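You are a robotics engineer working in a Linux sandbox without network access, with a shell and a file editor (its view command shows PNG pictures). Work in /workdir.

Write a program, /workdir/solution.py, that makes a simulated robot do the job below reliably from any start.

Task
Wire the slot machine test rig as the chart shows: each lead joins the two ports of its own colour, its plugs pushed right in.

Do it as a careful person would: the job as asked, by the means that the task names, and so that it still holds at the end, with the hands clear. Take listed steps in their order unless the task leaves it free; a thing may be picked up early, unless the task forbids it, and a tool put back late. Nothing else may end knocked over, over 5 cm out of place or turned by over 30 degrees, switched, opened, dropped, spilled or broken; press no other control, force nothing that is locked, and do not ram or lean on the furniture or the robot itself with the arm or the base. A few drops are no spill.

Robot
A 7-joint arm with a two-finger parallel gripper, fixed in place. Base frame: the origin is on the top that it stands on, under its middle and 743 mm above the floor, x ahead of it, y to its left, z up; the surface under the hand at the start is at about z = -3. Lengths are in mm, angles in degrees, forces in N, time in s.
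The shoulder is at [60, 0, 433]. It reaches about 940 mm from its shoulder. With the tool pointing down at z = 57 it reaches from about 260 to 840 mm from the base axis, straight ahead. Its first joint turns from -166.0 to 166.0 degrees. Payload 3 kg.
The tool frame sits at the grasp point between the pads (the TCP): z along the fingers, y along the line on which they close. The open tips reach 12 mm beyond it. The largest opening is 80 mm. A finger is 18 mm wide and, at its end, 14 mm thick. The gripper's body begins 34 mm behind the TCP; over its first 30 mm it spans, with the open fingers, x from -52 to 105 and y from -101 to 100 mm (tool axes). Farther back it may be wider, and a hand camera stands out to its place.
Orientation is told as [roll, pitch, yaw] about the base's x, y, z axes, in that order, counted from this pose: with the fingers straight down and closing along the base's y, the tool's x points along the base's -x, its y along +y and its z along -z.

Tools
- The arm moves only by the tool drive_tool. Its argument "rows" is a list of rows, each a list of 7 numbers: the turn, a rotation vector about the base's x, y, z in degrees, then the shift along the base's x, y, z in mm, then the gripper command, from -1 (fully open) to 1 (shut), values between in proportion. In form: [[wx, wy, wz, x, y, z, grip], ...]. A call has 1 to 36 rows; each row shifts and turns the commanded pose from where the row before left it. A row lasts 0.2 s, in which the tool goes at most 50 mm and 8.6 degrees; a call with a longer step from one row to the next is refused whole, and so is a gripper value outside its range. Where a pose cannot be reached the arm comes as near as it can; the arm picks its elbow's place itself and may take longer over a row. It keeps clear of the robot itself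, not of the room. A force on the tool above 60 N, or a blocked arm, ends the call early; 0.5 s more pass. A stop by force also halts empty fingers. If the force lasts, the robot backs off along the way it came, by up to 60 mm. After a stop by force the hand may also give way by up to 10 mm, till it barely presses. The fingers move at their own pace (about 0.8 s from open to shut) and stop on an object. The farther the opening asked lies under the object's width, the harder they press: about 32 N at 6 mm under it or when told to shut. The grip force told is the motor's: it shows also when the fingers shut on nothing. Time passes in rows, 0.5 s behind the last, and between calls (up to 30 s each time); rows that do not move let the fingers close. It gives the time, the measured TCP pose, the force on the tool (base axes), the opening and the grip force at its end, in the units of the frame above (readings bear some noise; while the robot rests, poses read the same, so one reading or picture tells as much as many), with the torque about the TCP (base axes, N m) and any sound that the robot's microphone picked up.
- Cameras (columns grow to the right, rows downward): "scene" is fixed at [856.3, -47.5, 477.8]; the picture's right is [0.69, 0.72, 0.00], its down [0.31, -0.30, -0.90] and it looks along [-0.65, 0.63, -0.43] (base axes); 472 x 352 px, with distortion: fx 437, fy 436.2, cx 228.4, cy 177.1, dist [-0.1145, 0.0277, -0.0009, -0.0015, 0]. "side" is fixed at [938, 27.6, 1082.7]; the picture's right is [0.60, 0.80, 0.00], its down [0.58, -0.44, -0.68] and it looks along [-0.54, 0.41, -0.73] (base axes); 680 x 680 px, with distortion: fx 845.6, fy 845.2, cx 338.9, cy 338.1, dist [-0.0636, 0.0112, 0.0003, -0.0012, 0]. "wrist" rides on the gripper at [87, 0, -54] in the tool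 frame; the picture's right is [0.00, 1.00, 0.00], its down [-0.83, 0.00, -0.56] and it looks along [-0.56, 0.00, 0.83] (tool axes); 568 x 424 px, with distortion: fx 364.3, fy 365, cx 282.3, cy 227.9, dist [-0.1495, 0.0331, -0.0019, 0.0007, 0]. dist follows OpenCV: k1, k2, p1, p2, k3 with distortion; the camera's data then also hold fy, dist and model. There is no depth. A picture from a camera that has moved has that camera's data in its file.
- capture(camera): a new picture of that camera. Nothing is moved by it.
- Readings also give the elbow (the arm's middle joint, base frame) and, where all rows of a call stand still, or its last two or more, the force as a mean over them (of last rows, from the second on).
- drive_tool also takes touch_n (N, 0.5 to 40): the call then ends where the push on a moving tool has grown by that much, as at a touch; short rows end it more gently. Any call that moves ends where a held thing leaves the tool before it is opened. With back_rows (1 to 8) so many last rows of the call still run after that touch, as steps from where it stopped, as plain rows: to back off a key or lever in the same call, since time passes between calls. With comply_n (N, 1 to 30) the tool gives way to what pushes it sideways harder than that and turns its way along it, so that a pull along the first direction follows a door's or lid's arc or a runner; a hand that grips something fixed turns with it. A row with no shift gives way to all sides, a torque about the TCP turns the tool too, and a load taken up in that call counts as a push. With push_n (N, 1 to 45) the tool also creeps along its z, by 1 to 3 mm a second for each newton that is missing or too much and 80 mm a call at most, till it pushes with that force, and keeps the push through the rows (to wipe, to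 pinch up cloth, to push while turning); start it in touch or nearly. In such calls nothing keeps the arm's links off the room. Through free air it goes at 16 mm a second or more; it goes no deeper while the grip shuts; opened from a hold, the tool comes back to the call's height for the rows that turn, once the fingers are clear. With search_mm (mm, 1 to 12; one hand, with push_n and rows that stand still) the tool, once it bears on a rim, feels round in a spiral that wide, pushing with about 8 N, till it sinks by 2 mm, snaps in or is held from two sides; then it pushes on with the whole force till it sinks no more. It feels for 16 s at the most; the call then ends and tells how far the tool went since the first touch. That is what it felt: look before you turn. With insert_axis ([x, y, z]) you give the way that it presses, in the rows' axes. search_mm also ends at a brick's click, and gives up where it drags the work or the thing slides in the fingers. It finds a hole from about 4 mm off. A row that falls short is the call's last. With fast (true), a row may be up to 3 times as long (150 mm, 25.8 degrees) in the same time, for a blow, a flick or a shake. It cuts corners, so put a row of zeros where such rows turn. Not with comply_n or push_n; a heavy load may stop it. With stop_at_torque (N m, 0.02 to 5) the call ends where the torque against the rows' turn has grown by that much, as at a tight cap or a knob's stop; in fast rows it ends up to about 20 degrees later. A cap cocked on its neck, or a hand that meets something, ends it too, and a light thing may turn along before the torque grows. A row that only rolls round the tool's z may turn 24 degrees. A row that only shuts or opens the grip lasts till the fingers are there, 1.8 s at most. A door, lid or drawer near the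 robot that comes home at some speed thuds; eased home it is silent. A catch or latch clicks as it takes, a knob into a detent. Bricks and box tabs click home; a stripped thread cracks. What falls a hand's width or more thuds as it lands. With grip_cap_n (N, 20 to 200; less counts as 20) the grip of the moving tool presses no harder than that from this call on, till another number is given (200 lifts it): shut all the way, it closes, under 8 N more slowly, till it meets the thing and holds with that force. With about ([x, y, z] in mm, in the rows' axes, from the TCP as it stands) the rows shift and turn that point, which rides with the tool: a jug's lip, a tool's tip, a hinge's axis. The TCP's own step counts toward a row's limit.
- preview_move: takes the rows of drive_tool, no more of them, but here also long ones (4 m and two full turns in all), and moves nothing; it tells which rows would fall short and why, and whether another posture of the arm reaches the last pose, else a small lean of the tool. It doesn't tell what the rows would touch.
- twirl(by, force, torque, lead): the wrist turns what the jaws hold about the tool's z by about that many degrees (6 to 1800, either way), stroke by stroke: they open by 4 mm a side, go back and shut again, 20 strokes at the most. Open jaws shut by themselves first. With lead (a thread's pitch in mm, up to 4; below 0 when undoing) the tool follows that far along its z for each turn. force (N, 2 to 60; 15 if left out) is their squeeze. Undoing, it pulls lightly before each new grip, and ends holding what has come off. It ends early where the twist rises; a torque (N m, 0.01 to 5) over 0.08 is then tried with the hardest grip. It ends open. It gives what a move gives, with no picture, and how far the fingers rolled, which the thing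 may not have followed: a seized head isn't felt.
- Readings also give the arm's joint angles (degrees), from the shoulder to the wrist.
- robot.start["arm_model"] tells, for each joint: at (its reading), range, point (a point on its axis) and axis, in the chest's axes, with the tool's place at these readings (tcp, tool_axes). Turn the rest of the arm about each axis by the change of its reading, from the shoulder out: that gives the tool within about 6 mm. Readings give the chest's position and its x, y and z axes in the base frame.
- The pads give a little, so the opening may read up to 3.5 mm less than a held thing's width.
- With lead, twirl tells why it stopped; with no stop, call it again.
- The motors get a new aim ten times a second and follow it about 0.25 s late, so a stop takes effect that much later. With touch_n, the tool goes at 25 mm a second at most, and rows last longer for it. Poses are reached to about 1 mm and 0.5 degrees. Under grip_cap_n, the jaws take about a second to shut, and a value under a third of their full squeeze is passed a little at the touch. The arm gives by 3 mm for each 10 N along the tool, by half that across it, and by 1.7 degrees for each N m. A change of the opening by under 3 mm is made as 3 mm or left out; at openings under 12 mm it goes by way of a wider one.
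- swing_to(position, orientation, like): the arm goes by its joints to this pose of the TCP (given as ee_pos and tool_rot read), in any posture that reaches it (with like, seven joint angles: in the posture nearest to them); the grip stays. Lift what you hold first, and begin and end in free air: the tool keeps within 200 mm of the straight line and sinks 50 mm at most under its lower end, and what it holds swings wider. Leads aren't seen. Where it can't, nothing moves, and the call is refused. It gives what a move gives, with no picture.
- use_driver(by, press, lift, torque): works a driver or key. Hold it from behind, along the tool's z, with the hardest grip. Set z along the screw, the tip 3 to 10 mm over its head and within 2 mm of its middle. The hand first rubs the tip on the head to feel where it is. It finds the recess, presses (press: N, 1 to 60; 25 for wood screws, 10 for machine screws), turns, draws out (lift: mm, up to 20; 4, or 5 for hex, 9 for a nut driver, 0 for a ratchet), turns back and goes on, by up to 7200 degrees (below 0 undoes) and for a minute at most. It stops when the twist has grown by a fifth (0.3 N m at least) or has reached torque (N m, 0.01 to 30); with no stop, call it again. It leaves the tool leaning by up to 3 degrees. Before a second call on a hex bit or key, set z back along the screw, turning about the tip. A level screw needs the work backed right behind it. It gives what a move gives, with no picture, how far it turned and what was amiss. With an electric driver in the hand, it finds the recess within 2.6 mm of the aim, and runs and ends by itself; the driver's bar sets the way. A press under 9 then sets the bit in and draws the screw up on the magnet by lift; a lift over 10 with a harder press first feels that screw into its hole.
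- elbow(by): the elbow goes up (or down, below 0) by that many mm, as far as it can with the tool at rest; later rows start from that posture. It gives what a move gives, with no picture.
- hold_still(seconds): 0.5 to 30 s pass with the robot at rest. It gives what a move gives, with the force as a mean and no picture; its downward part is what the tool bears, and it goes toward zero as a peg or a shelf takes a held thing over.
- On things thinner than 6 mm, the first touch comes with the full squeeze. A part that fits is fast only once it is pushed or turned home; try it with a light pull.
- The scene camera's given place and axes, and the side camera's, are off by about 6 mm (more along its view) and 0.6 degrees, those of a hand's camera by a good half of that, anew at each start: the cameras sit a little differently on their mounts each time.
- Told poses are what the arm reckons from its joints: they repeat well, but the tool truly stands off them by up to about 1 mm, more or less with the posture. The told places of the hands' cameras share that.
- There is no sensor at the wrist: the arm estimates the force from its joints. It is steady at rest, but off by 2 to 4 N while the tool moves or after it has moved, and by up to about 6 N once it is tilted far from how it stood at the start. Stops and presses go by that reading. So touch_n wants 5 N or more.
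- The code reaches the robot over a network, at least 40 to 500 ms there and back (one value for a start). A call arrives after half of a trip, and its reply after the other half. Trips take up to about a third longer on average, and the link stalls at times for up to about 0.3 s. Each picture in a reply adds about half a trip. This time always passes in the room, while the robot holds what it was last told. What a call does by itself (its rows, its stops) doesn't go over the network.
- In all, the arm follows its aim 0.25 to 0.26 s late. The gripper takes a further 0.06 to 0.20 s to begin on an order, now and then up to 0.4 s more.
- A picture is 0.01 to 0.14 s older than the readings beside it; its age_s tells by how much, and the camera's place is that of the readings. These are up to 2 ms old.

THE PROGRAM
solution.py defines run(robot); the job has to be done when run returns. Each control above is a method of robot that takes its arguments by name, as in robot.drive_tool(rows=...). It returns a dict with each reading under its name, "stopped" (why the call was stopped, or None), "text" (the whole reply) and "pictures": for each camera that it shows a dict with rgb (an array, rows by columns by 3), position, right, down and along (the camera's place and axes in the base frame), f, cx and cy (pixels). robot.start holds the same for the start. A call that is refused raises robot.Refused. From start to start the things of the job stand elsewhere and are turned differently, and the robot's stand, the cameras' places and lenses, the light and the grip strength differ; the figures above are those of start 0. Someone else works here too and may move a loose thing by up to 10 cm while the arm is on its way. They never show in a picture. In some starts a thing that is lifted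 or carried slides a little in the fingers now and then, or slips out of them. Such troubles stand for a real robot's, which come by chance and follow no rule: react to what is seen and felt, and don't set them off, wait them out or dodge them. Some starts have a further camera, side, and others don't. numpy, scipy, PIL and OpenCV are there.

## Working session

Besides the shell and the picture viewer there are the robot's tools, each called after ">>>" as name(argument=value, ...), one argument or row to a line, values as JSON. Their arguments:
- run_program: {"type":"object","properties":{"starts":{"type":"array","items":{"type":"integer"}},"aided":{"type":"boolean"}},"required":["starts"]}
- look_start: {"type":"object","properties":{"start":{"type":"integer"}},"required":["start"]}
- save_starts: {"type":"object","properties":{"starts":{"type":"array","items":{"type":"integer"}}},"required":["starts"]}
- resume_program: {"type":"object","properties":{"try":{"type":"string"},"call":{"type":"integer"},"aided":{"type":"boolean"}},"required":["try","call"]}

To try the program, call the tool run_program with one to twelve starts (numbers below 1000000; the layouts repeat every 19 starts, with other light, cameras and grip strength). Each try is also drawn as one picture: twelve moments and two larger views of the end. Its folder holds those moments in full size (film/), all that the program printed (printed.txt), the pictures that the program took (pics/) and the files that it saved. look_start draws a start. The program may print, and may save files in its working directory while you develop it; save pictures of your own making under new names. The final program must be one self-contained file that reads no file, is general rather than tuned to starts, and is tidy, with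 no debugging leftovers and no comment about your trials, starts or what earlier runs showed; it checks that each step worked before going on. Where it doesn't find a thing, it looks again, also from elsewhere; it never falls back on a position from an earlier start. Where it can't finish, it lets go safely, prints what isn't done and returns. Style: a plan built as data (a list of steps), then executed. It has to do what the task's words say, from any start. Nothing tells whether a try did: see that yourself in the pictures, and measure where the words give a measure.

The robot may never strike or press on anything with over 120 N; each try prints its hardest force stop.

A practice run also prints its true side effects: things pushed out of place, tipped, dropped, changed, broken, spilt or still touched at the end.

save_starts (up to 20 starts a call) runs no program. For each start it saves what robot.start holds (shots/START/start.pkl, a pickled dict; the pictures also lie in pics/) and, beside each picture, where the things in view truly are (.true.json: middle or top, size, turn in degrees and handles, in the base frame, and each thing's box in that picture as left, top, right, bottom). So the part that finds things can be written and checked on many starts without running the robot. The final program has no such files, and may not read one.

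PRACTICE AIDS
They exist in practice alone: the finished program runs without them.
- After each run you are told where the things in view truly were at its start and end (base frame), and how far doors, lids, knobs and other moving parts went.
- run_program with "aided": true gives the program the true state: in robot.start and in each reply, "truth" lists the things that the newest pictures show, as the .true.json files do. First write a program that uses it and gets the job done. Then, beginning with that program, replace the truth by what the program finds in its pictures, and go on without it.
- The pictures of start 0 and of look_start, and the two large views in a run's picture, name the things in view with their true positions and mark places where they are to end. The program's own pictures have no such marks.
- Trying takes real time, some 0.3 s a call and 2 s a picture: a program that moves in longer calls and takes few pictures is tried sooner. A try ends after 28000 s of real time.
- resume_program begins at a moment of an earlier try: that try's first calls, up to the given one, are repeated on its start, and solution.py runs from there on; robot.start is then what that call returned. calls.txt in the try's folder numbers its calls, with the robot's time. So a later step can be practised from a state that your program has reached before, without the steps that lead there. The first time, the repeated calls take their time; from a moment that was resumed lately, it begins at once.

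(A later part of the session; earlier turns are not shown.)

>>> run_program(
  starts=[9],
  aided=true,
)

```text
start 9: the program ran to its end; ended at 62 s after 54 calls; force stops 0; side effects: none; picture: runs/003_start9/film.png
truly, at the start (base frame, mm): red lead middle [190.0, -470.0, -1.0]; red plug middle [348.0, -461.0, 6.0], turned -15.0 degrees; red plug middle [91.0, -299.0, 6.0], turned -7.0 degrees; yellow lead middle [209.0, -426.0, 1.0]; yellow plug middle [278.0, -406.0, 6.0], turned -24.0 degrees; yellow plug middle [221.0, -334.0, 6.0], turned -40.0 degrees; green lead middle [544.0, -493.0, 1.0]; green plug middle [509.0, -429.0, 6.0], turned -2.0 degrees; green plug middle [623.0, -434.0, 6.0], turned -62.0 degrees; blue lead middle [538.0, -529.0, 1.0]; blue plug middle [387.0, -398.0, 6.0], turned 18.0 degrees; blue plug middle [720.0, -488.0, 6.0], turned -27.0 degrees
truly, at the end (base frame, mm): red lead middle [190.0, -470.0, -1.0]; red plug middle [348.0, -461.0, 6.0], turned -15.0 degrees; red plug middle [91.0, -299.0, 6.0], turned -7.0 degrees; yellow lead middle [209.0, -426.0, 1.0]; yellow plug middle [278.0, -406.0, 6.0], turned -24.0 degrees; yellow plug middle [221.0, -334.0, 6.0], turned -40.0 degrees; green lead middle [544.0, -493.0, 1.0]; green plug middle [509.0, -429.0, 6.0], turned -2.0 degrees; green plug middle [623.0, -434.0, 6.0], turned -62.0 degrees; blue lead middle [538.0, -529.0, 1.0]; blue plug middle [387.0, -398.0, 6.0], turned 18.0 degrees; blue plug middle [720.0, -488.0, 6.0], turned -27.0 degrees; salami baguette middle [-183.0, -273.0, 21.0], turned -6.0 degrees; serving board middle [-174.0, -229.0, 4.0], turned -11.0 degrees; courgette baguette middle [-165.0, -183.0, 21.0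], turned -14.0 degrees; wiring chart middle [407.0, -39.0, 131.0], turned -27.0 degrees
[0.0, -2.0, -0.7] [-37.7, 36.0, -9.5, 129.7, 20.7, 15.4, 34.9] 21.8
go [ 501.6 -471.2   62. ] -> [501.4, -472.0, 61.6] rot err [-0.13 -0.14 -0.21] None [-2.1, 0.1, -1.1] [-55.3, 65.1, 2.5, 70.7, 23.4, 71.5, 33.2] 24.3
go [ 509.5 -426.4   84.8] -> [508.6, -426.7, 85.2] rot err [0.27 0.36 0.2 ] None [0.3, -0.2, 0.4] [-33.1, 46.0, -9.9, 107.5, 15.6, 27.3, 46.4] 26.7
go [ 712.6 -530.2   62. ] -> [630.2, -487.4, 70.9] rot err [14.1  -2.37 -0.15] None [-1.1, 0.1, -0.9] [-44.5, 86.9, -0.8, 27.4, 18.1, 78.3, 49.6] 29.1
go [ 720.5 -485.4   84.8] -> [639.3, -485.5, 72.6] rot err [-18.19   3.38  -0.17] None [-0.7, -1.2, 0.2] [-43.2, 87.1, -1.7, 26.9, 17.5, 77.0, 50.7] 30.7
go [ 712.2 -434.1  191.2] -> [643.8, -480.2, 82.9] rot err [15.2  -2.47 -0.11] None [-0.5, -1.7, -1.0] [-43.8, 85.0, 1.1, 29.3, 15.6, 77.3, 51.3] 32.2
go [ 700.1 -502.6  111.1] -> [643.0, -479.4, 83.1] rot err [49.25 -8.64 -0.09] None [0.1, -1.7, -1.0] [-43.9, 85.8, 1.3, 27.8, 15.5, 78.3, 51.5] 33.9
go [ 582.2 -394.1  191.2] -> [581.8, -394.1, 191.9] rot err [-0.06  0.26 -0.03] None [-1.6, -1.6, 0.2] [-42.8, 48.0, -2.4, 82.0, 31.3, 74.4, 39.9] 36.9
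go [ 570.1 -462.6  111.1] -> [574.6, -437.2, 140.6] rot err [13.28 -2.44 -0.08] None [-1.1, 0.5, -0.2] [-54.0, 85.1, 4.6, 27.7, 35.7, 107.5, 46.2] 39.0
go [ 422.2 -354.1  191.2] -> [421.5, -353.9, 191.8] rot err [-0.35  0.31  0.27] None [-1.2, -1.6, -1.2] [-45.7, 28.1, -7.0, 117.0, 32.1, 64.7, 25.9] 42.2
go [ 410.1 -422.6  111.1] -> [410.5, -422.8, 110.9] rot err [ 0.1  -0.02 -0.6 ] None [-0.4, -1.8, -2.0] [-62.6, 67.5, -1.7, 68.8, 36.0, 106.6, 24.2] 44.5
go [ 372.2 -344.1  191.2] -> [372.3, -343.7, 191.7] rot err [0.24 0.21 0.37] None [-1.2, -1.1, -1.2] [-46.4, 23.5, -9.4, 125.0, 31.4, 62.4, 22.0] 47.3
go [ 360.1 -412.6  111.1] -> [359.9, -413.0, 110.5] rot err [-0.28  0.12 -0.41] None [-2.2, 0.2, -2.3] [-63.5, 62.4, -4.7, 78.9, 34.6, 104.8, 18.2] 49.9
go [ 232.2 -294.1  191.2] -> [232.4, -293.8, 191.4] rot err [0.21 0.05 0.06] None [-1.6, 0.3, -1.7] [-50.5, 10.7, -16.4, 146.1, 25.4, 56.9, 12.4] 52.9
go [ 220.1 -362.6  111.1] -> [219.8, -362.6, 111.4] rot err [-0.17  0.2   0.27] None [-1.7, -1.3, -1.7] [-65.5, 51.0, -12.6, 103.7, 28.7, 97.5, 3.4] 55.3
go [ 112.2 -264.1  191.2] -> [113.3, -264.8, 190.7] rot err [ 0.18 -0.12  0.24] None [-1.5, -0.4, -0.7] [-55.6, 4.0, -27.4, 156.4, 13.8, 54.5, 5.2] 58.1
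go [ 100.1 -332.6  111.1] -> [99.4, -331.8, 110.2] rot err [ 0.09 -0.05 -0.19] None [-1.3, -0.1, -1.2] [-68.5, 48.3, -20.1, 113.6, 21.3, 93.5, -7.3] 60.6
```

```bash
cd /workdir; ls runs/003_start9 runs/003_start9/pics | tr '\n' ' '; cat > dev/mont.py <<'EOF'
import cv2,numpy as np
def mont(ims,cols,path='/tmp/a.png',size=None):
    ims=[cv2.resize(i,size,interpolation=cv2.INTER_CUBIC) if size else i for i in ims]
    ims=[np.ascontiguousarray(i if i.ndim==3 else cv2.cvtColor(i,cv2.COLOR_GRAY2RGB)) for i in ims]
    h=max(i.shape[0] for i in ims); w=max(i.shape[1] for i in ims)
    ims=[np.pad(i,((0,h-i.shape[0]),(0,w-i.shape[1]),(0,0))) for i in ims]
    while len(ims)%cols: ims.append(ims[0]*0)
    cv2.imwrite(path,np.vstack([np.hstack(ims[i:i+cols]) for i in range(0,len(ims),cols)])[...,::-1])
EOF
python3 -c "
import sys; sys.path.insert(0,'dev')
from mont import *; import pickle
L=pickle.load(open('runs/003_start9/log.pkl','rb'))
W=[l['pictures']['wrist']['rgb'] for l in L if 'wrist' in l['pictures']]
print(len(W))
mont([W[i][130:330,182:382] for i in range(1,9)],4,size=(450,450))
mont([W[i] for i in (0,13,14,16,18,20,22,19,9)],3,'/tmp/b.png')
"
```

```text
runs/003_start9: calls.txt film film.png log.pkl pics printed.txt solution.py  runs/003_start9/pics: 000_scene.json 000_scene.png 000_side.json 000_side.png 000_wrist.json 000_wrist.png 005_wrist.json 005_wrist.png 007_wrist.json 007_wrist.png 010_wrist.json 010_wrist.png 012_wrist.json 012_wrist.png 014_wrist.json 014_wrist.png 017_wrist.json 017_wrist.png 019_wrist.json 019_wrist.png 022_wrist.json 022_wrist.png 024_wrist.json 024_wrist.png 026_wrist.json 026_wrist.png 029_wrist.json 029_wrist.png 031_wrist.json 031_wrist.png 033_wrist.json 033_wrist.png 034_side.json 034_side.png 037_wrist.json 037_wrist.png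 039_wrist.json 039_wrist.png 040_side.json 040_side.png 043_wrist.json 043_wrist.png 045_wrist.json 045_wrist.png 047_side.json 047_side.png 049_wrist.json 049_wrist.png 052_wrist.json 052_wrist.png 053_side.json 053_side.png 055_wrist.json 055_wrist.png 058_wrist.json 058_wrist.png 059_side.json 059_side.png 061_wrist.json 061_wrist.png 064_wrist.json 064_wrist.png 065_side.json 065_side.png 23
```

View /tmp/a.png

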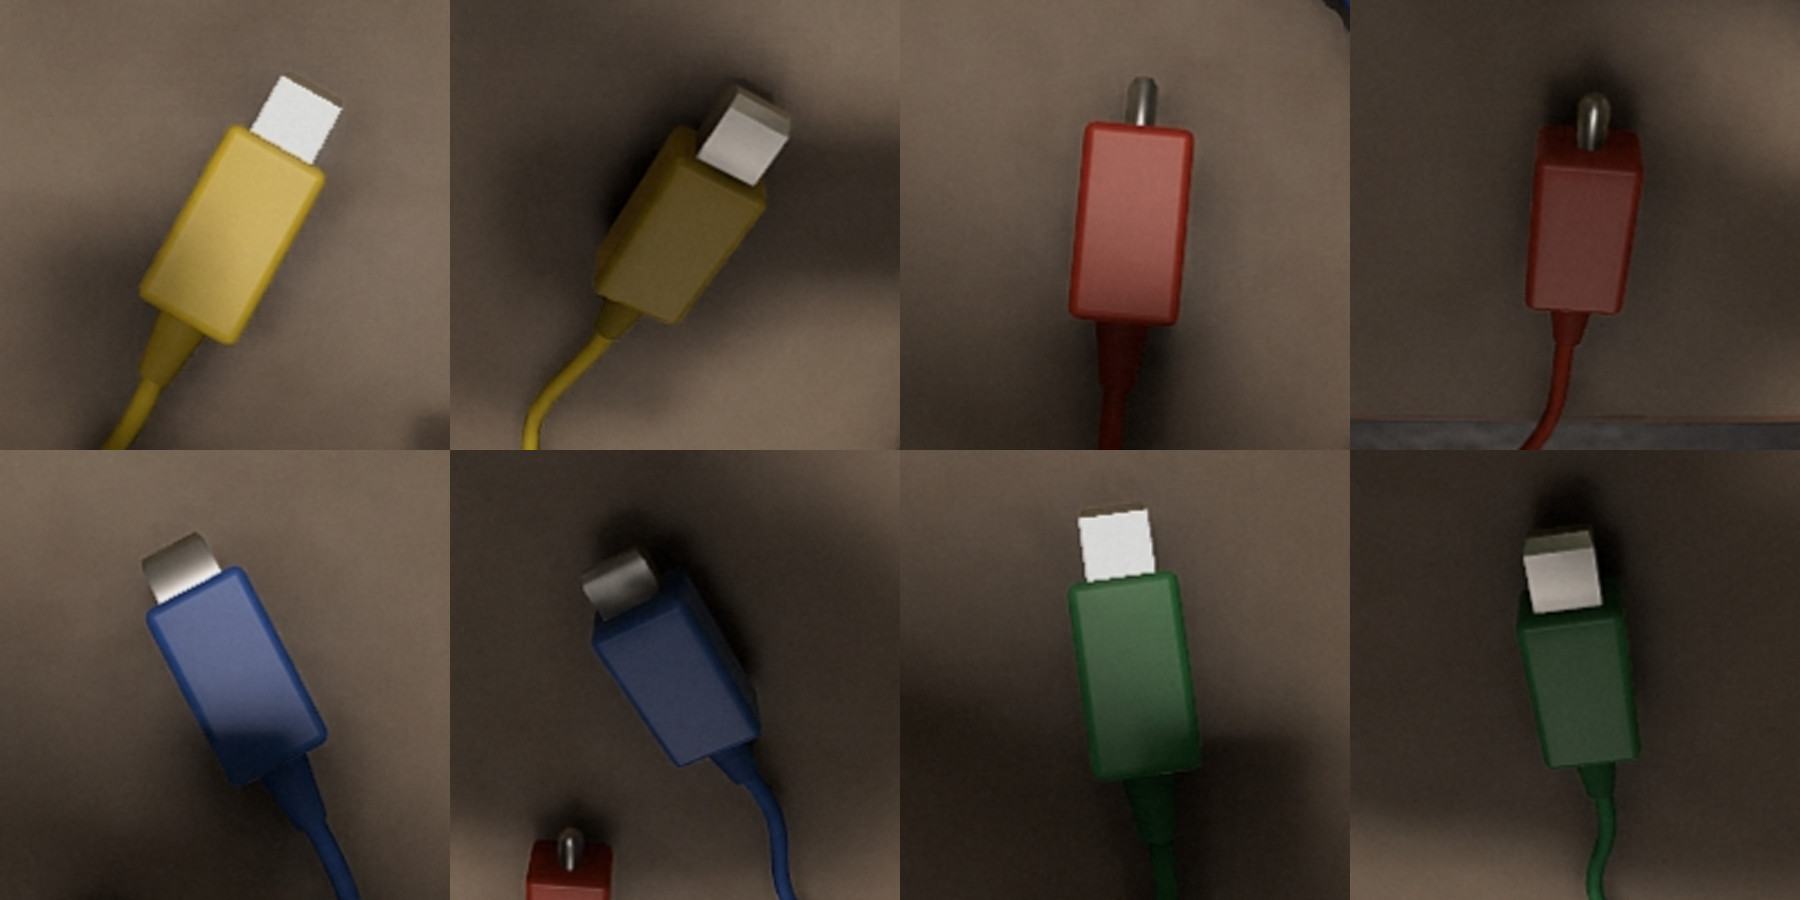

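View /tmp/b.png

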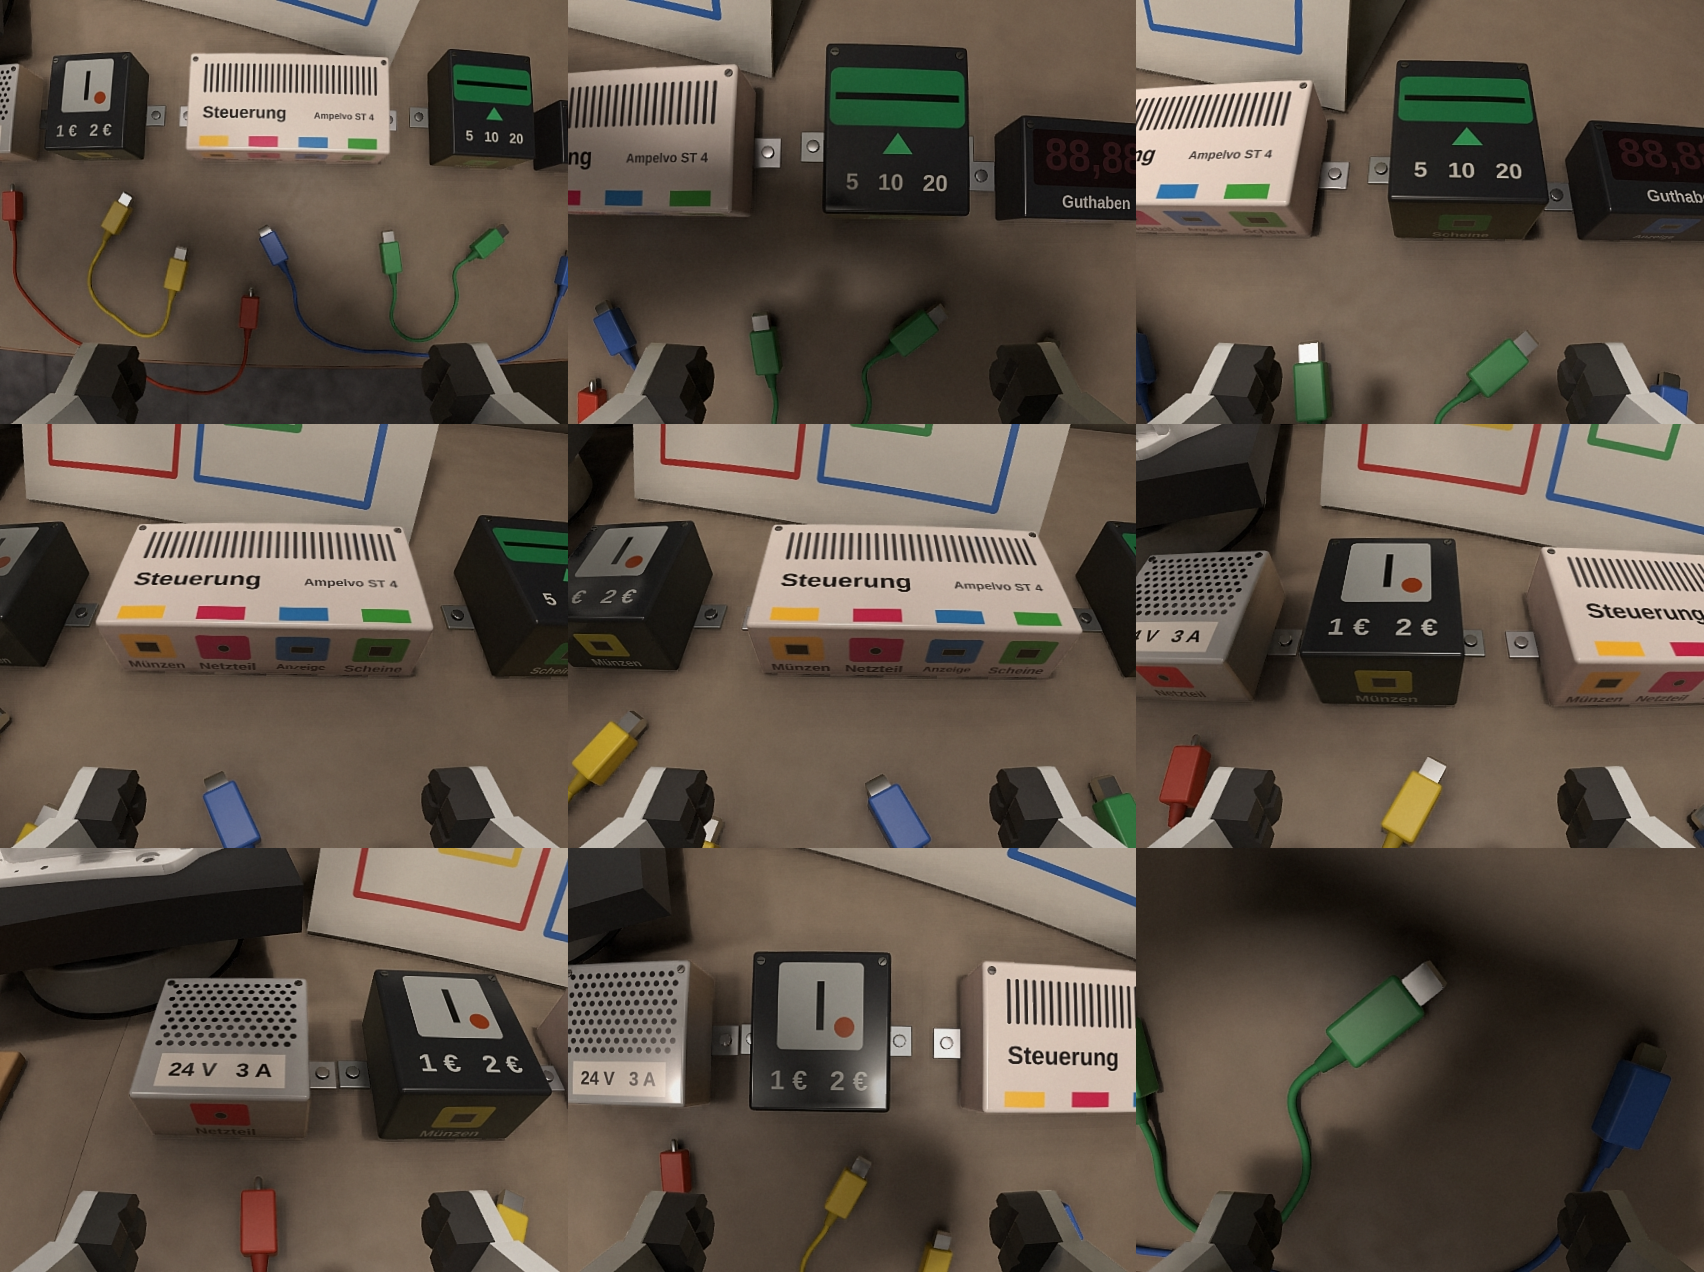

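```bash
cd /workdir; cat > dev/cam.py <<'EOF'
import numpy as np, cv2, pickle
from scipy.spatial.transform import Rotation as Rot
from scipy.optimize import least_squares
class View:
    def __init__(s,p,cal=None):
        s.rgb=p['rgb']; s.C=np.array(p['position'],float)
        M=np.array([p['right'],p['down'],p['along']],float); U,_,V=np.linalg.svd(M); s.M=U@V
        if cal is not None:
            s.C=s.C+s.M.T@cal[:3]; s.M=Rot.from_rotvec(cal[3:6],degrees=True).as_matrix()@s.M
        s.K=np.array([[p['f'],0,p['cx']],[0,p.get('fy',p['f']),p['cy']],[0,0,1]]); s.d=np.array(p.get('dist',[0]*5),float)
    def px(s,P):
        q=(np.asarray(P,float)-s.C)@s.M.T; z=np.maximum(q[...,2],1e-3); x=q[...,0]/z; y=q[...,1]/z; r=np.minimum(x*x+y*y,4)
        k1,k2,p1,p2,k3=s.d; g=1+r*(k1+r*(k2+r*k3))
        return np.stack([s.K[0,0]*(x*g+2*p1*x*y+p2*(r+2*x*x))+s.K[0,2],s.K[1,1]*(y*g+p1*(r+2*y*y)+2*p2*x*y)+s.K[1,2]],-1)
    def ray(s,uv):
        uv=np.asarray(uv,float); n=cv2.undistortPointsIter(uv.reshape(-1,1,2),s.K,s.d,None,None,(3,30,1e-8)).reshape(-1,2)
        d=np.c_[n,np.ones(len(n))]@s.M; return (d/np.linalg.norm(d,axis=1)[:,None]).reshape(uv.shape[:-1]+(3,))
    def on_z(s,uv,z):
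        d=s.ray(uv); return s.C+d*((z-s.C[2])/d[...,2])[...,None]
    def patch(s,o,eu,ev,us,vs,interp=cv2.INTER_CUBIC):
        P=np.asarray(o)+us[None,:,None]*np.asarray(eu)+vs[:,None,None]*np.asarray(ev)
        m=s.px(P).astype(np.float32); return cv2.remap(s.rgb,m[...,0],m[...,1],interp)
def load(run,cam='wrist'):
    L=pickle.load(open(f'/workdir/runs/{run}/log.pkl','rb')); return [l for l in L if cam in l['pictures']]
def tri(vs,uvs):
    A=np.zeros((3,3));b=np.zeros(3)
    for v,u in zip(vs,uvs):
        d=v.ray(u);Q=np.eye(3)-np.outer(d,d);A+=Q;b+=Q@v.C
    return np.linalg.solve(A,b)
def selfcal(pics,verbose=True):
    sift=cv2.SIFT_create(contrastThreshold=0.02); F=[]
    for p in pics:
        m=np.full(p['rgb'].shape[:2],255,np.uint8); m[335:]=0
        F.append(sift.detectAndCompute(cv2.cvtColor(p['rgb'],cv2.COLOR_RGB2GRAY),m))
    V=[View(p) for p in pics]; pairs=[]
    for i in range(len(pics)):
        for j in range(i):
            if F[i][1] is None or F[j][1] is None or np.linalg.norm(V[i].C-V[j].C)<20: continue
            ms=[a for a,b in cv2.BFMatcher().knnMatch(F[i][1],F[j][1],k=2) if a.distance<0.6*b.distance]
            if len(ms)<8: continue
            a=np.array([F[i][0][m.queryIdx].pt for m in ms])-.25;b=np.array([F[j][0][m.trainIdx].pt for m in ms])-.25
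            pairs.append((i,j,V[i].ray(a)@V[i].M.T,V[j].ray(b)@V[j].M.T))
    def res(c):
        W=[View(p,c) for p in pics]; out=[]
        for i,j,a,b in pairs:
            n=np.cross(a@W[i].M,b@W[j].M); out.append(n@(W[i].C-W[j].C)/np.linalg.norm(n,axis=1))
        return np.concatenate(out)
    r=least_squares(res,np.zeros(6),loss='cauchy',f_scale=.5)
    if verbose: print('cal',r.x.round(2),'n',len(r.fun),'med before',np.median(abs(res(np.zeros(6)))).round(2),'after',np.median(abs(r.fun)).round(2))
    return r.x
EOF
cat > /tmp/m.py <<'EOF'
import sys; sys.path.insert(0,'/workdir/dev')
from cam import *; from mont import *
L=load('003_start9'); P=[l['pictures']['wrist'] for l in L]
c=selfcal(P); V=[View(p,c) for p in P]
# heights of tops by NCC between views
def best(i,j,uv,half=18):
    out=[]
    for z in np.arange(20,80,.25):
        o=V[i].on_z(np.array(uv,float),z); g=np.arange(-half,half,.4)
        a=V[i].patch(o,[1,0,0],[0,-1,0],g,g).astype(np.float32).mean(2);b=V[j].patch(o,[1,0,0],[0,-1,0],g,g).astype(np.float32).mean(2)
        out.append((np.corrcoef(a.ravel(),b.ravel())[0,1],z,o.round(1)))
    return max(out,key=lambda t:t[0])
print('scheine',best(13,14,(325,150)), best(13,0,(325,150)))
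print('anzeige',best(13,14,(520,185),12))
print('steu',best(16,15,(200,160)),best(16,17,(200,160)),best(18,17,(280,160)),best(16,0,(200,160)))
print('muenz',best(19,20,(250,200)),best(19,22,(250,200)),best(19,0,(250,200)))
print('netz',best(22,21,(222,215),14),best(22,19,(222,215),14))
EOF
python3 /tmp/m.py
```

```text
cal [ 3.825e+01 -3.800e-01  4.560e+00 -2.000e-01 -1.300e-01 -2.000e-02] n 1663 med before 17.47 after 16.8
scheine (np.float64(0.9449878970434924), np.float64(59.75), array([ 662.7, -313.2,   59.8])) (np.float64(0.925898700929368), np.float64(59.0), array([ 662.8, -313.1,   59. ]))
anzeige (np.float64(0.97929174165674), np.float64(49.75), array([ 793. , -355.1,   49.8]))
steu (np.float64(0.8546716881222045), np.float64(51.25), array([ 424. , -273.8,   51.2])) (np.float64(0.8299247153205364), np.float64(51.25), array([ 424. , -273.8,   51.2])) (np.float64(0.875048716915504), np.float64(51.25), array([ 422.7, -271.6,   51.2])) (np.float64(0.9512939419012097), np.float64(51.25), array([ 424. , -273.8,   51.2]))
muenz (np.float64(0.9588696522404883), np.float64(54.5), array([ 262.2, -235.1,   54.5])) (np.float64(0.9548741362571747), np.float64(55.25), array([ 262.3, -235.1,   55.2])) (np.float64(0.9543725226738996), np.float64(54.0), array([ 262.2, -235. ,   54. ]))
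netz (np.float64(0.8079721349731617), np.float64(47.0), array([ 123.5, -224.8,   47. ])) (np.float64(0.9362544582301723), np.float64(47.0), array([ 123.5, -224.8,   47. ]))
```

```bash
cd /workdir; python3 - <<'EOF'
s=open('dev/cam.py').read()
s=s.replace("""            pairs.append((i,j,V[i].ray(a)@V[i].M.T,V[j].ray(b)@V[j].M.T))""",
"""            ra,rb=V[i].ray(a),V[j].ray(b); n=np.cross(ra,rb); ok=(abs(n@(V[i].C-V[j].C))/np.linalg.norm(n,axis=1)<4)&(np.linalg.norm(a-b,axis=1)>3)&(np.linalg.norm(n,axis=1)>.15)
            if verbose>1: print(i,j,len(a),ok.sum())
            if ok.sum()>5: pairs.append((i,j,ra[ok]@V[i].M.T,rb[ok]@V[j].M.T))""").replace("contrastThreshold=0.02","contrastThreshold=0.04")
open('dev/cam.py','w').write(s)
EOF
python3 /tmp/m.py
```

```text
cal [ 6.0e+01 -5.0e-01  3.9e+00 -1.3e-01 -1.4e-01 -2.0e-02] n 573 med before 0.37 after 0.19
scheine (np.float64(0.9418458623238264), np.float64(59.75), array([ 684.2, -317.1,   59.8])) (np.float64(0.9420408473076666), np.float64(59.5), array([ 684.3, -317. ,   59.5]))
anzeige (np.float64(0.9687091877569302), np.float64(49.75), array([ 814.9, -359.1,   49.8]))
steu (np.float64(0.8498873862980123), np.float64(51.5), array([ 445.4, -277.7,   51.5])) (np.float64(0.8392856195750651), np.float64(51.5), array([ 445.4, -277.7,   51.5])) (np.float64(0.873362816695057), np.float64(51.75), array([ 444.1, -275.9,   51.8])) (np.float64(0.9631397002922606), np.float64(51.5), array([ 445.4, -277.7,   51.5]))
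muenz (np.float64(0.9592065612033136), np.float64(54.5), array([ 283.6, -239. ,   54.5])) (np.float64(0.9478751277667734), np.float64(55.5), array([ 283.7, -239.1,   55.5])) (np.float64(0.9543779810621815), np.float64(54.5), array([ 283.6, -239. ,   54.5]))
netz (np.float64(0.8050075920837251), np.float64(47.25), array([ 144.9, -228.9,   47.2])) (np.float64(0.9273821426866133), np.float64(47.25), array([ 144.9, -228.9,   47.2]))
```

```bash
cd /workdir; sed -i 's/        return np.concatenate(out)/        return np.concatenate(out+[c[:3]*.1])/' dev/cam.py; cat > /tmp/m2.py <<'EOF'
exec(open('/tmp/m.py').read().split("print('scheine'")[0])
ims=[]
def grid(im,res,step=10):
    im=im.copy()
    for k in range(0,im.shape[1],int(step/res)): im[:6 if (k*res)%50 else 14,k]=(255,255,0)
    for k in range(0,im.shape[0],int(step/res)): im[k,:6 if (k*res)%50 else 14]=(255,255,0)
    return im
# front top edge end points (view, left px, right px, height)
D={'netz':(22,(132,250),(308,252),47.2),'muenz':(20,(165,226),(326,229),55),'steu':(16,(98,201),(432,207),51.5),'schein':(14,(252,198),(412,203),59.5)}
for k,(i,a,b,z) in D.items():
    A,B=V[i].on_z(np.array([a,b],float),z); e=(B-A)/np.linalg.norm(B-A); print(k,A.round(1),B.round(1),np.linalg.norm(B-A).round(1),np.degrees(np.arctan2(e[1],e[0])).round(1))
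    o=(A+B)/2;o[2]=-1; w=100 if k=='steu' else 50
    f=V[i].patch(o,e,[0,0,-1],np.arange(-w,w,.2),np.arange(-65,5,.2))
    f=np.clip(255*(f/255.)**.6*1.15,0,255).astype(np.uint8)
    o[2]=z;t=V[i].patch(o,e,[e[1],-e[0],0],np.arange(-w,w,.2),np.arange(-100,5,.2))
    ims.append(np.vstack([grid(t,.2),grid(f,.2)]))
cv2.imwrite('/tmp/a.png',cv2.resize(np.hstack(ims)[...,::-1],None,fx=.8,fy=.8,interpolation=cv2.INTER_AREA))
EOF
python3 /tmp/m2.py
```

```text
cal [ 5.745e+01 -4.700e-01  3.930e+00 -1.300e-01 -1.400e-01 -2.000e-02] n 576 med before 0.37 after 0.19
netz [  92.2 -243.7   47.2] [ 184.9 -260.7   47.2] 94.2 -10.4
muenz [ 233.3 -267.    55. ] [ 316.8 -284.1   55. ] 85.3 -11.6
steu [ 381.6 -300.2   51.5] [ 571.  -337.    51.5] 193.0 -11.0
schein [ 632.2 -346.2   59.5] [ 719.8 -364.6   59.5] 89.5 -11.9
```

View /tmp/a.png

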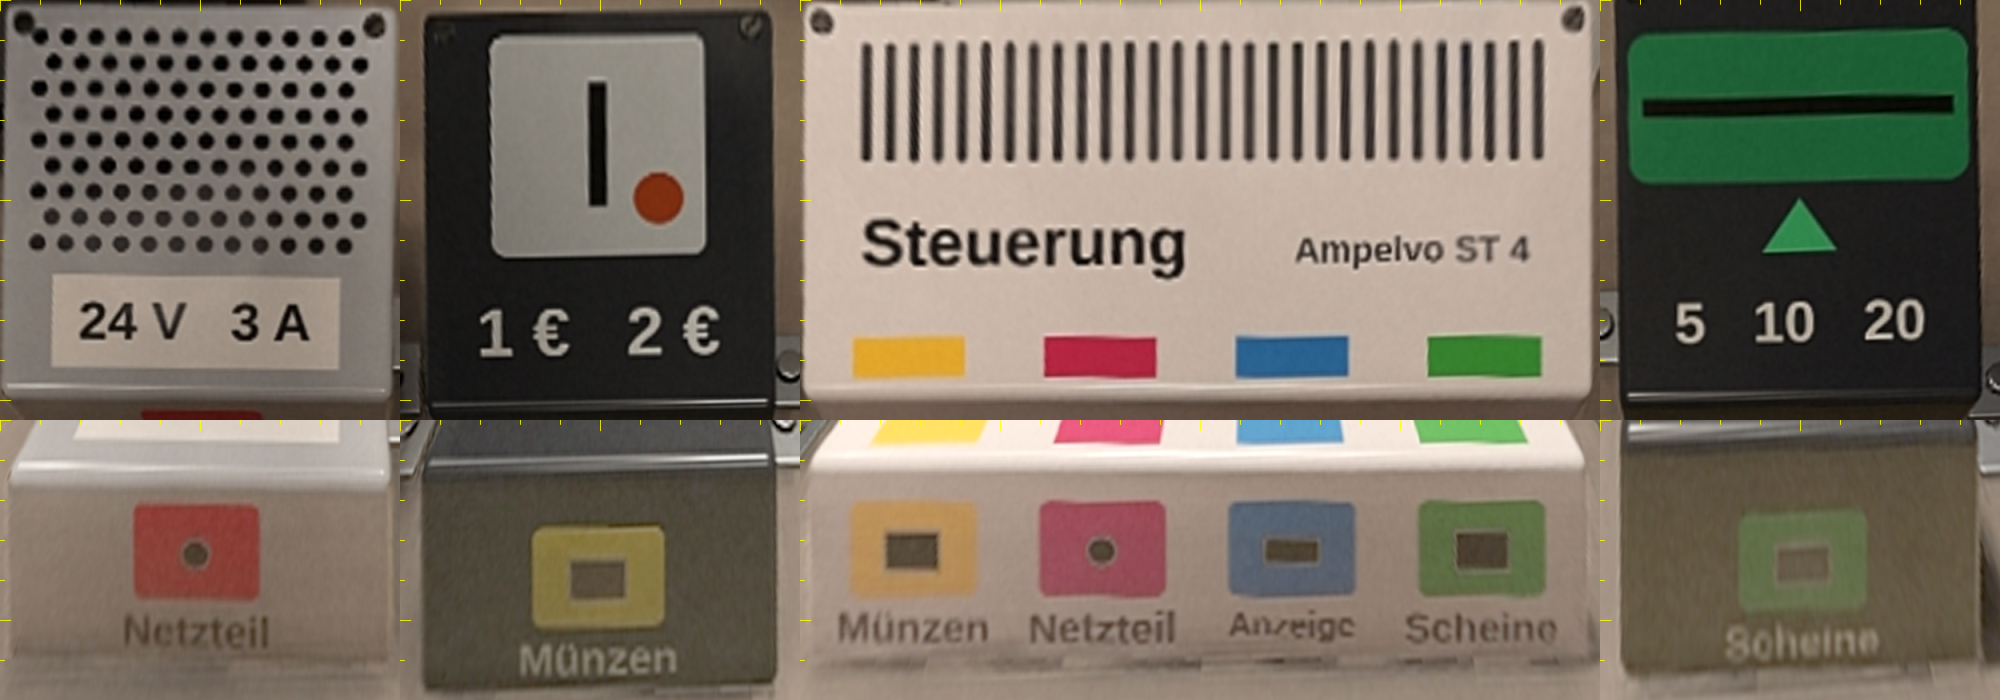

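```bash
cd /workdir; cat > /tmp/f1.py <<'EOF'
import sys,time; sys.path.insert(0,'/workdir/dev')
from cam import *; from mont import *
import json,glob
def opp(rgb):
    L=np.log(rgb.astype(np.float32)+12)
    return np.dstack([L.mean(2),L[...,0]-L[...,1],(L[...,0]+L[...,1])/2-L[...,2]])
TAB={'yellow':(235,195,40),'red':(205,45,45),'blue':(45,105,200),'green':(50,155,65)}
def template(res):
    S=1.0;W=240; im=np.full((W,W,3),150,np.uint8)
    def box(u0,u1,v0,v1,c): im[int(120-(v1-49)):int(120-(v0-49)),int(120+u0):int(120+u1)]=c
    box(-99,99,0,98,225); box(-85,86,58,88,140); box(-84,-4,33,42,130)
    for k,c in enumerate(TAB.values()): box(-86+48*k,-58+48*k,4,14,c)
    m=np.zeros((W,W),np.float32); m[120-47:120+48,120-97:120+97]=1
    return im,m
def find(v,res=3.):
    xs=np.arange(-300,900,res); ys=np.arange(-800,900,res)
    P=np.array([0,0,50.])+xs[None,:,None]*np.array([1,0,0])+ys[:,None,None]*np.array([0,1,0])
    m=v.px(P).astype(np.float32); h,w=v.rgb.shape[:2]
    ok=(m[...,0]>0)&(m[...,0]<w-1)&(m[...,1]>0)&(m[...,1]<h-1)
    F=cv2.remap(opp(cv2.GaussianBlur(v.rgb,(0,0),.6)),m[...,0],m[...,1],cv2.INTER_LINEAR,borderMode=cv2.BORDER_REPLICATE)
    F=F*np.float32([1,1.5,1.5])
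    im,mk=template(res); T=cv2.GaussianBlur(opp(im),(0,0),2)*np.float32([1,1.5,1.5])
    ok=cv2.erode(ok.astype(np.uint8),np.ones((21,21)))
    out=[]
    n=int(240/res)|1
    for a in range(0,360,4):
        c,s=np.cos(np.radians(a)),np.sin(np.radians(a))
        g=(np.arange(n)-n//2)*res; X,Y=np.meshgrid(g,g)
        mu=(120+X*c+Y*s).astype(np.float32)-.5; mv=(120-(-X*s+Y*c)).astype(np.float32)-.5
        t=cv2.remap(T,mu,mv,cv2.INTER_LINEAR); k=cv2.remap(mk,mu,mv,cv2.INTER_LINEAR); k/=k.sum()
        t=t-(t*k[...,None]).sum((0,1)); 
        num=sum(cv2.filter2D(F[...,i],-1,t[...,i]*k) for i in range(3))
        var=cv2.filter2D((F*F).sum(2),-1,k)-(cv2.filter2D(F,-1,k)**2).sum(2)
        sc=num/np.sqrt((np.maximum(var,0)+.004)*((t*t).sum(2)*k).sum())*ok
        j,i=np.unravel_index(sc.argmax(),sc.shape); out.append((float(sc.max()),xs[i],ys[j],a))
    out.sort(reverse=True); b=out[0]
    sec=[o for o in out if np.hypot(o[1]-b[1],o[2]-b[2])>60 or abs((o[3]-b[3]+180)%360-180)>20][0]
    return b,sec
for i in range(19):
    s=pickle.load(open(f'shots/{i}/start.pkl','rb')); t0=time.time()
    print(i,*[ '%s %.2f %d %d %d (2nd %.2f)'%(c,*(r:=find(View(s['pictures'][c])))[0],r[1][0]) for c in ('scene','wrist')],round(time.time()-t0,1))
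EOF
python3 /tmp/f1.py
```

```text
0 scene 0.66 105 439 104 (2nd 0.43) wrist 0.41 177 466 140 (2nd 0.31) 14.9
1 scene 0.90 492 -50 12 (2nd 0.43) wrist 0.72 492 -44 12 (2nd 0.30) 14.8
2 scene 0.92 507 -146 0 (2nd 0.44) wrist 0.70 507 -158 0 (2nd 0.34) 16.8
3 scene 0.66 393 -272 348 (2nd 0.53) wrist 0.75 402 -263 348 (2nd 0.47) 15.8
4 scene 0.85 456 -206 356 (2nd 0.52) wrist 0.46 450 -203 356 (2nd 0.44) 15.8
5 scene 0.87 495 -146 0 (2nd 0.43) wrist 0.68 495 -137 0 (2nd 0.40) 15.8
6 scene 0.63 318 214 188 (2nd 0.56) wrist 0.38 564 130 12 (2nd 0.38) 15.6
7 scene 0.81 402 -134 8 (2nd 0.39) wrist 0.66 411 -128 4 (2nd 0.43) 15.1
8 scene 0.66 387 -242 352 (2nd 0.41) wrist 0.39 -15 -341 112 (2nd 0.32) 15.5
9 scene 0.61 426 -257 352 (2nd 0.52) wrist 0.73 432 -254 348 (2nd 0.39) 15.0
10 scene 0.74 468 -98 12 (2nd 0.52) wrist 0.82 477 -98 12 (2nd 0.34) 14.3
11 scene 0.73 429 -173 4 (2nd 0.52) wrist 0.88 453 -146 4 (2nd 0.33) 14.4
12 scene 0.86 486 -155 4 (2nd 0.44) wrist 0.45 363 -212 32 (2nd 0.32) 14.2
13 scene 0.70 213 466 80 (2nd 0.42) wrist 0.80 219 451 80 (2nd 0.33) 14.3
14 scene 0.55 207 397 84 (2nd 0.51) wrist 0.25 327 355 164 (2nd 0.25) 13.6
15 scene 0.52 438 -179 0 (2nd 0.36) wrist 0.28 564 -44 152 (2nd 0.28) 13.8
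16 scene 0.89 441 -194 356 (2nd 0.43) wrist 0.34 339 -512 224 (2nd 0.32) 14.0
17 scene 0.68 474 -194 0 (2nd 0.52) wrist 0.81 477 -185 0 (2nd 0.36) 13.3
18 scene 0.66 438 -212 356 (2nd 0.46) wrist 0.36 456 -215 0 (2nd 0.33) 13.5
```

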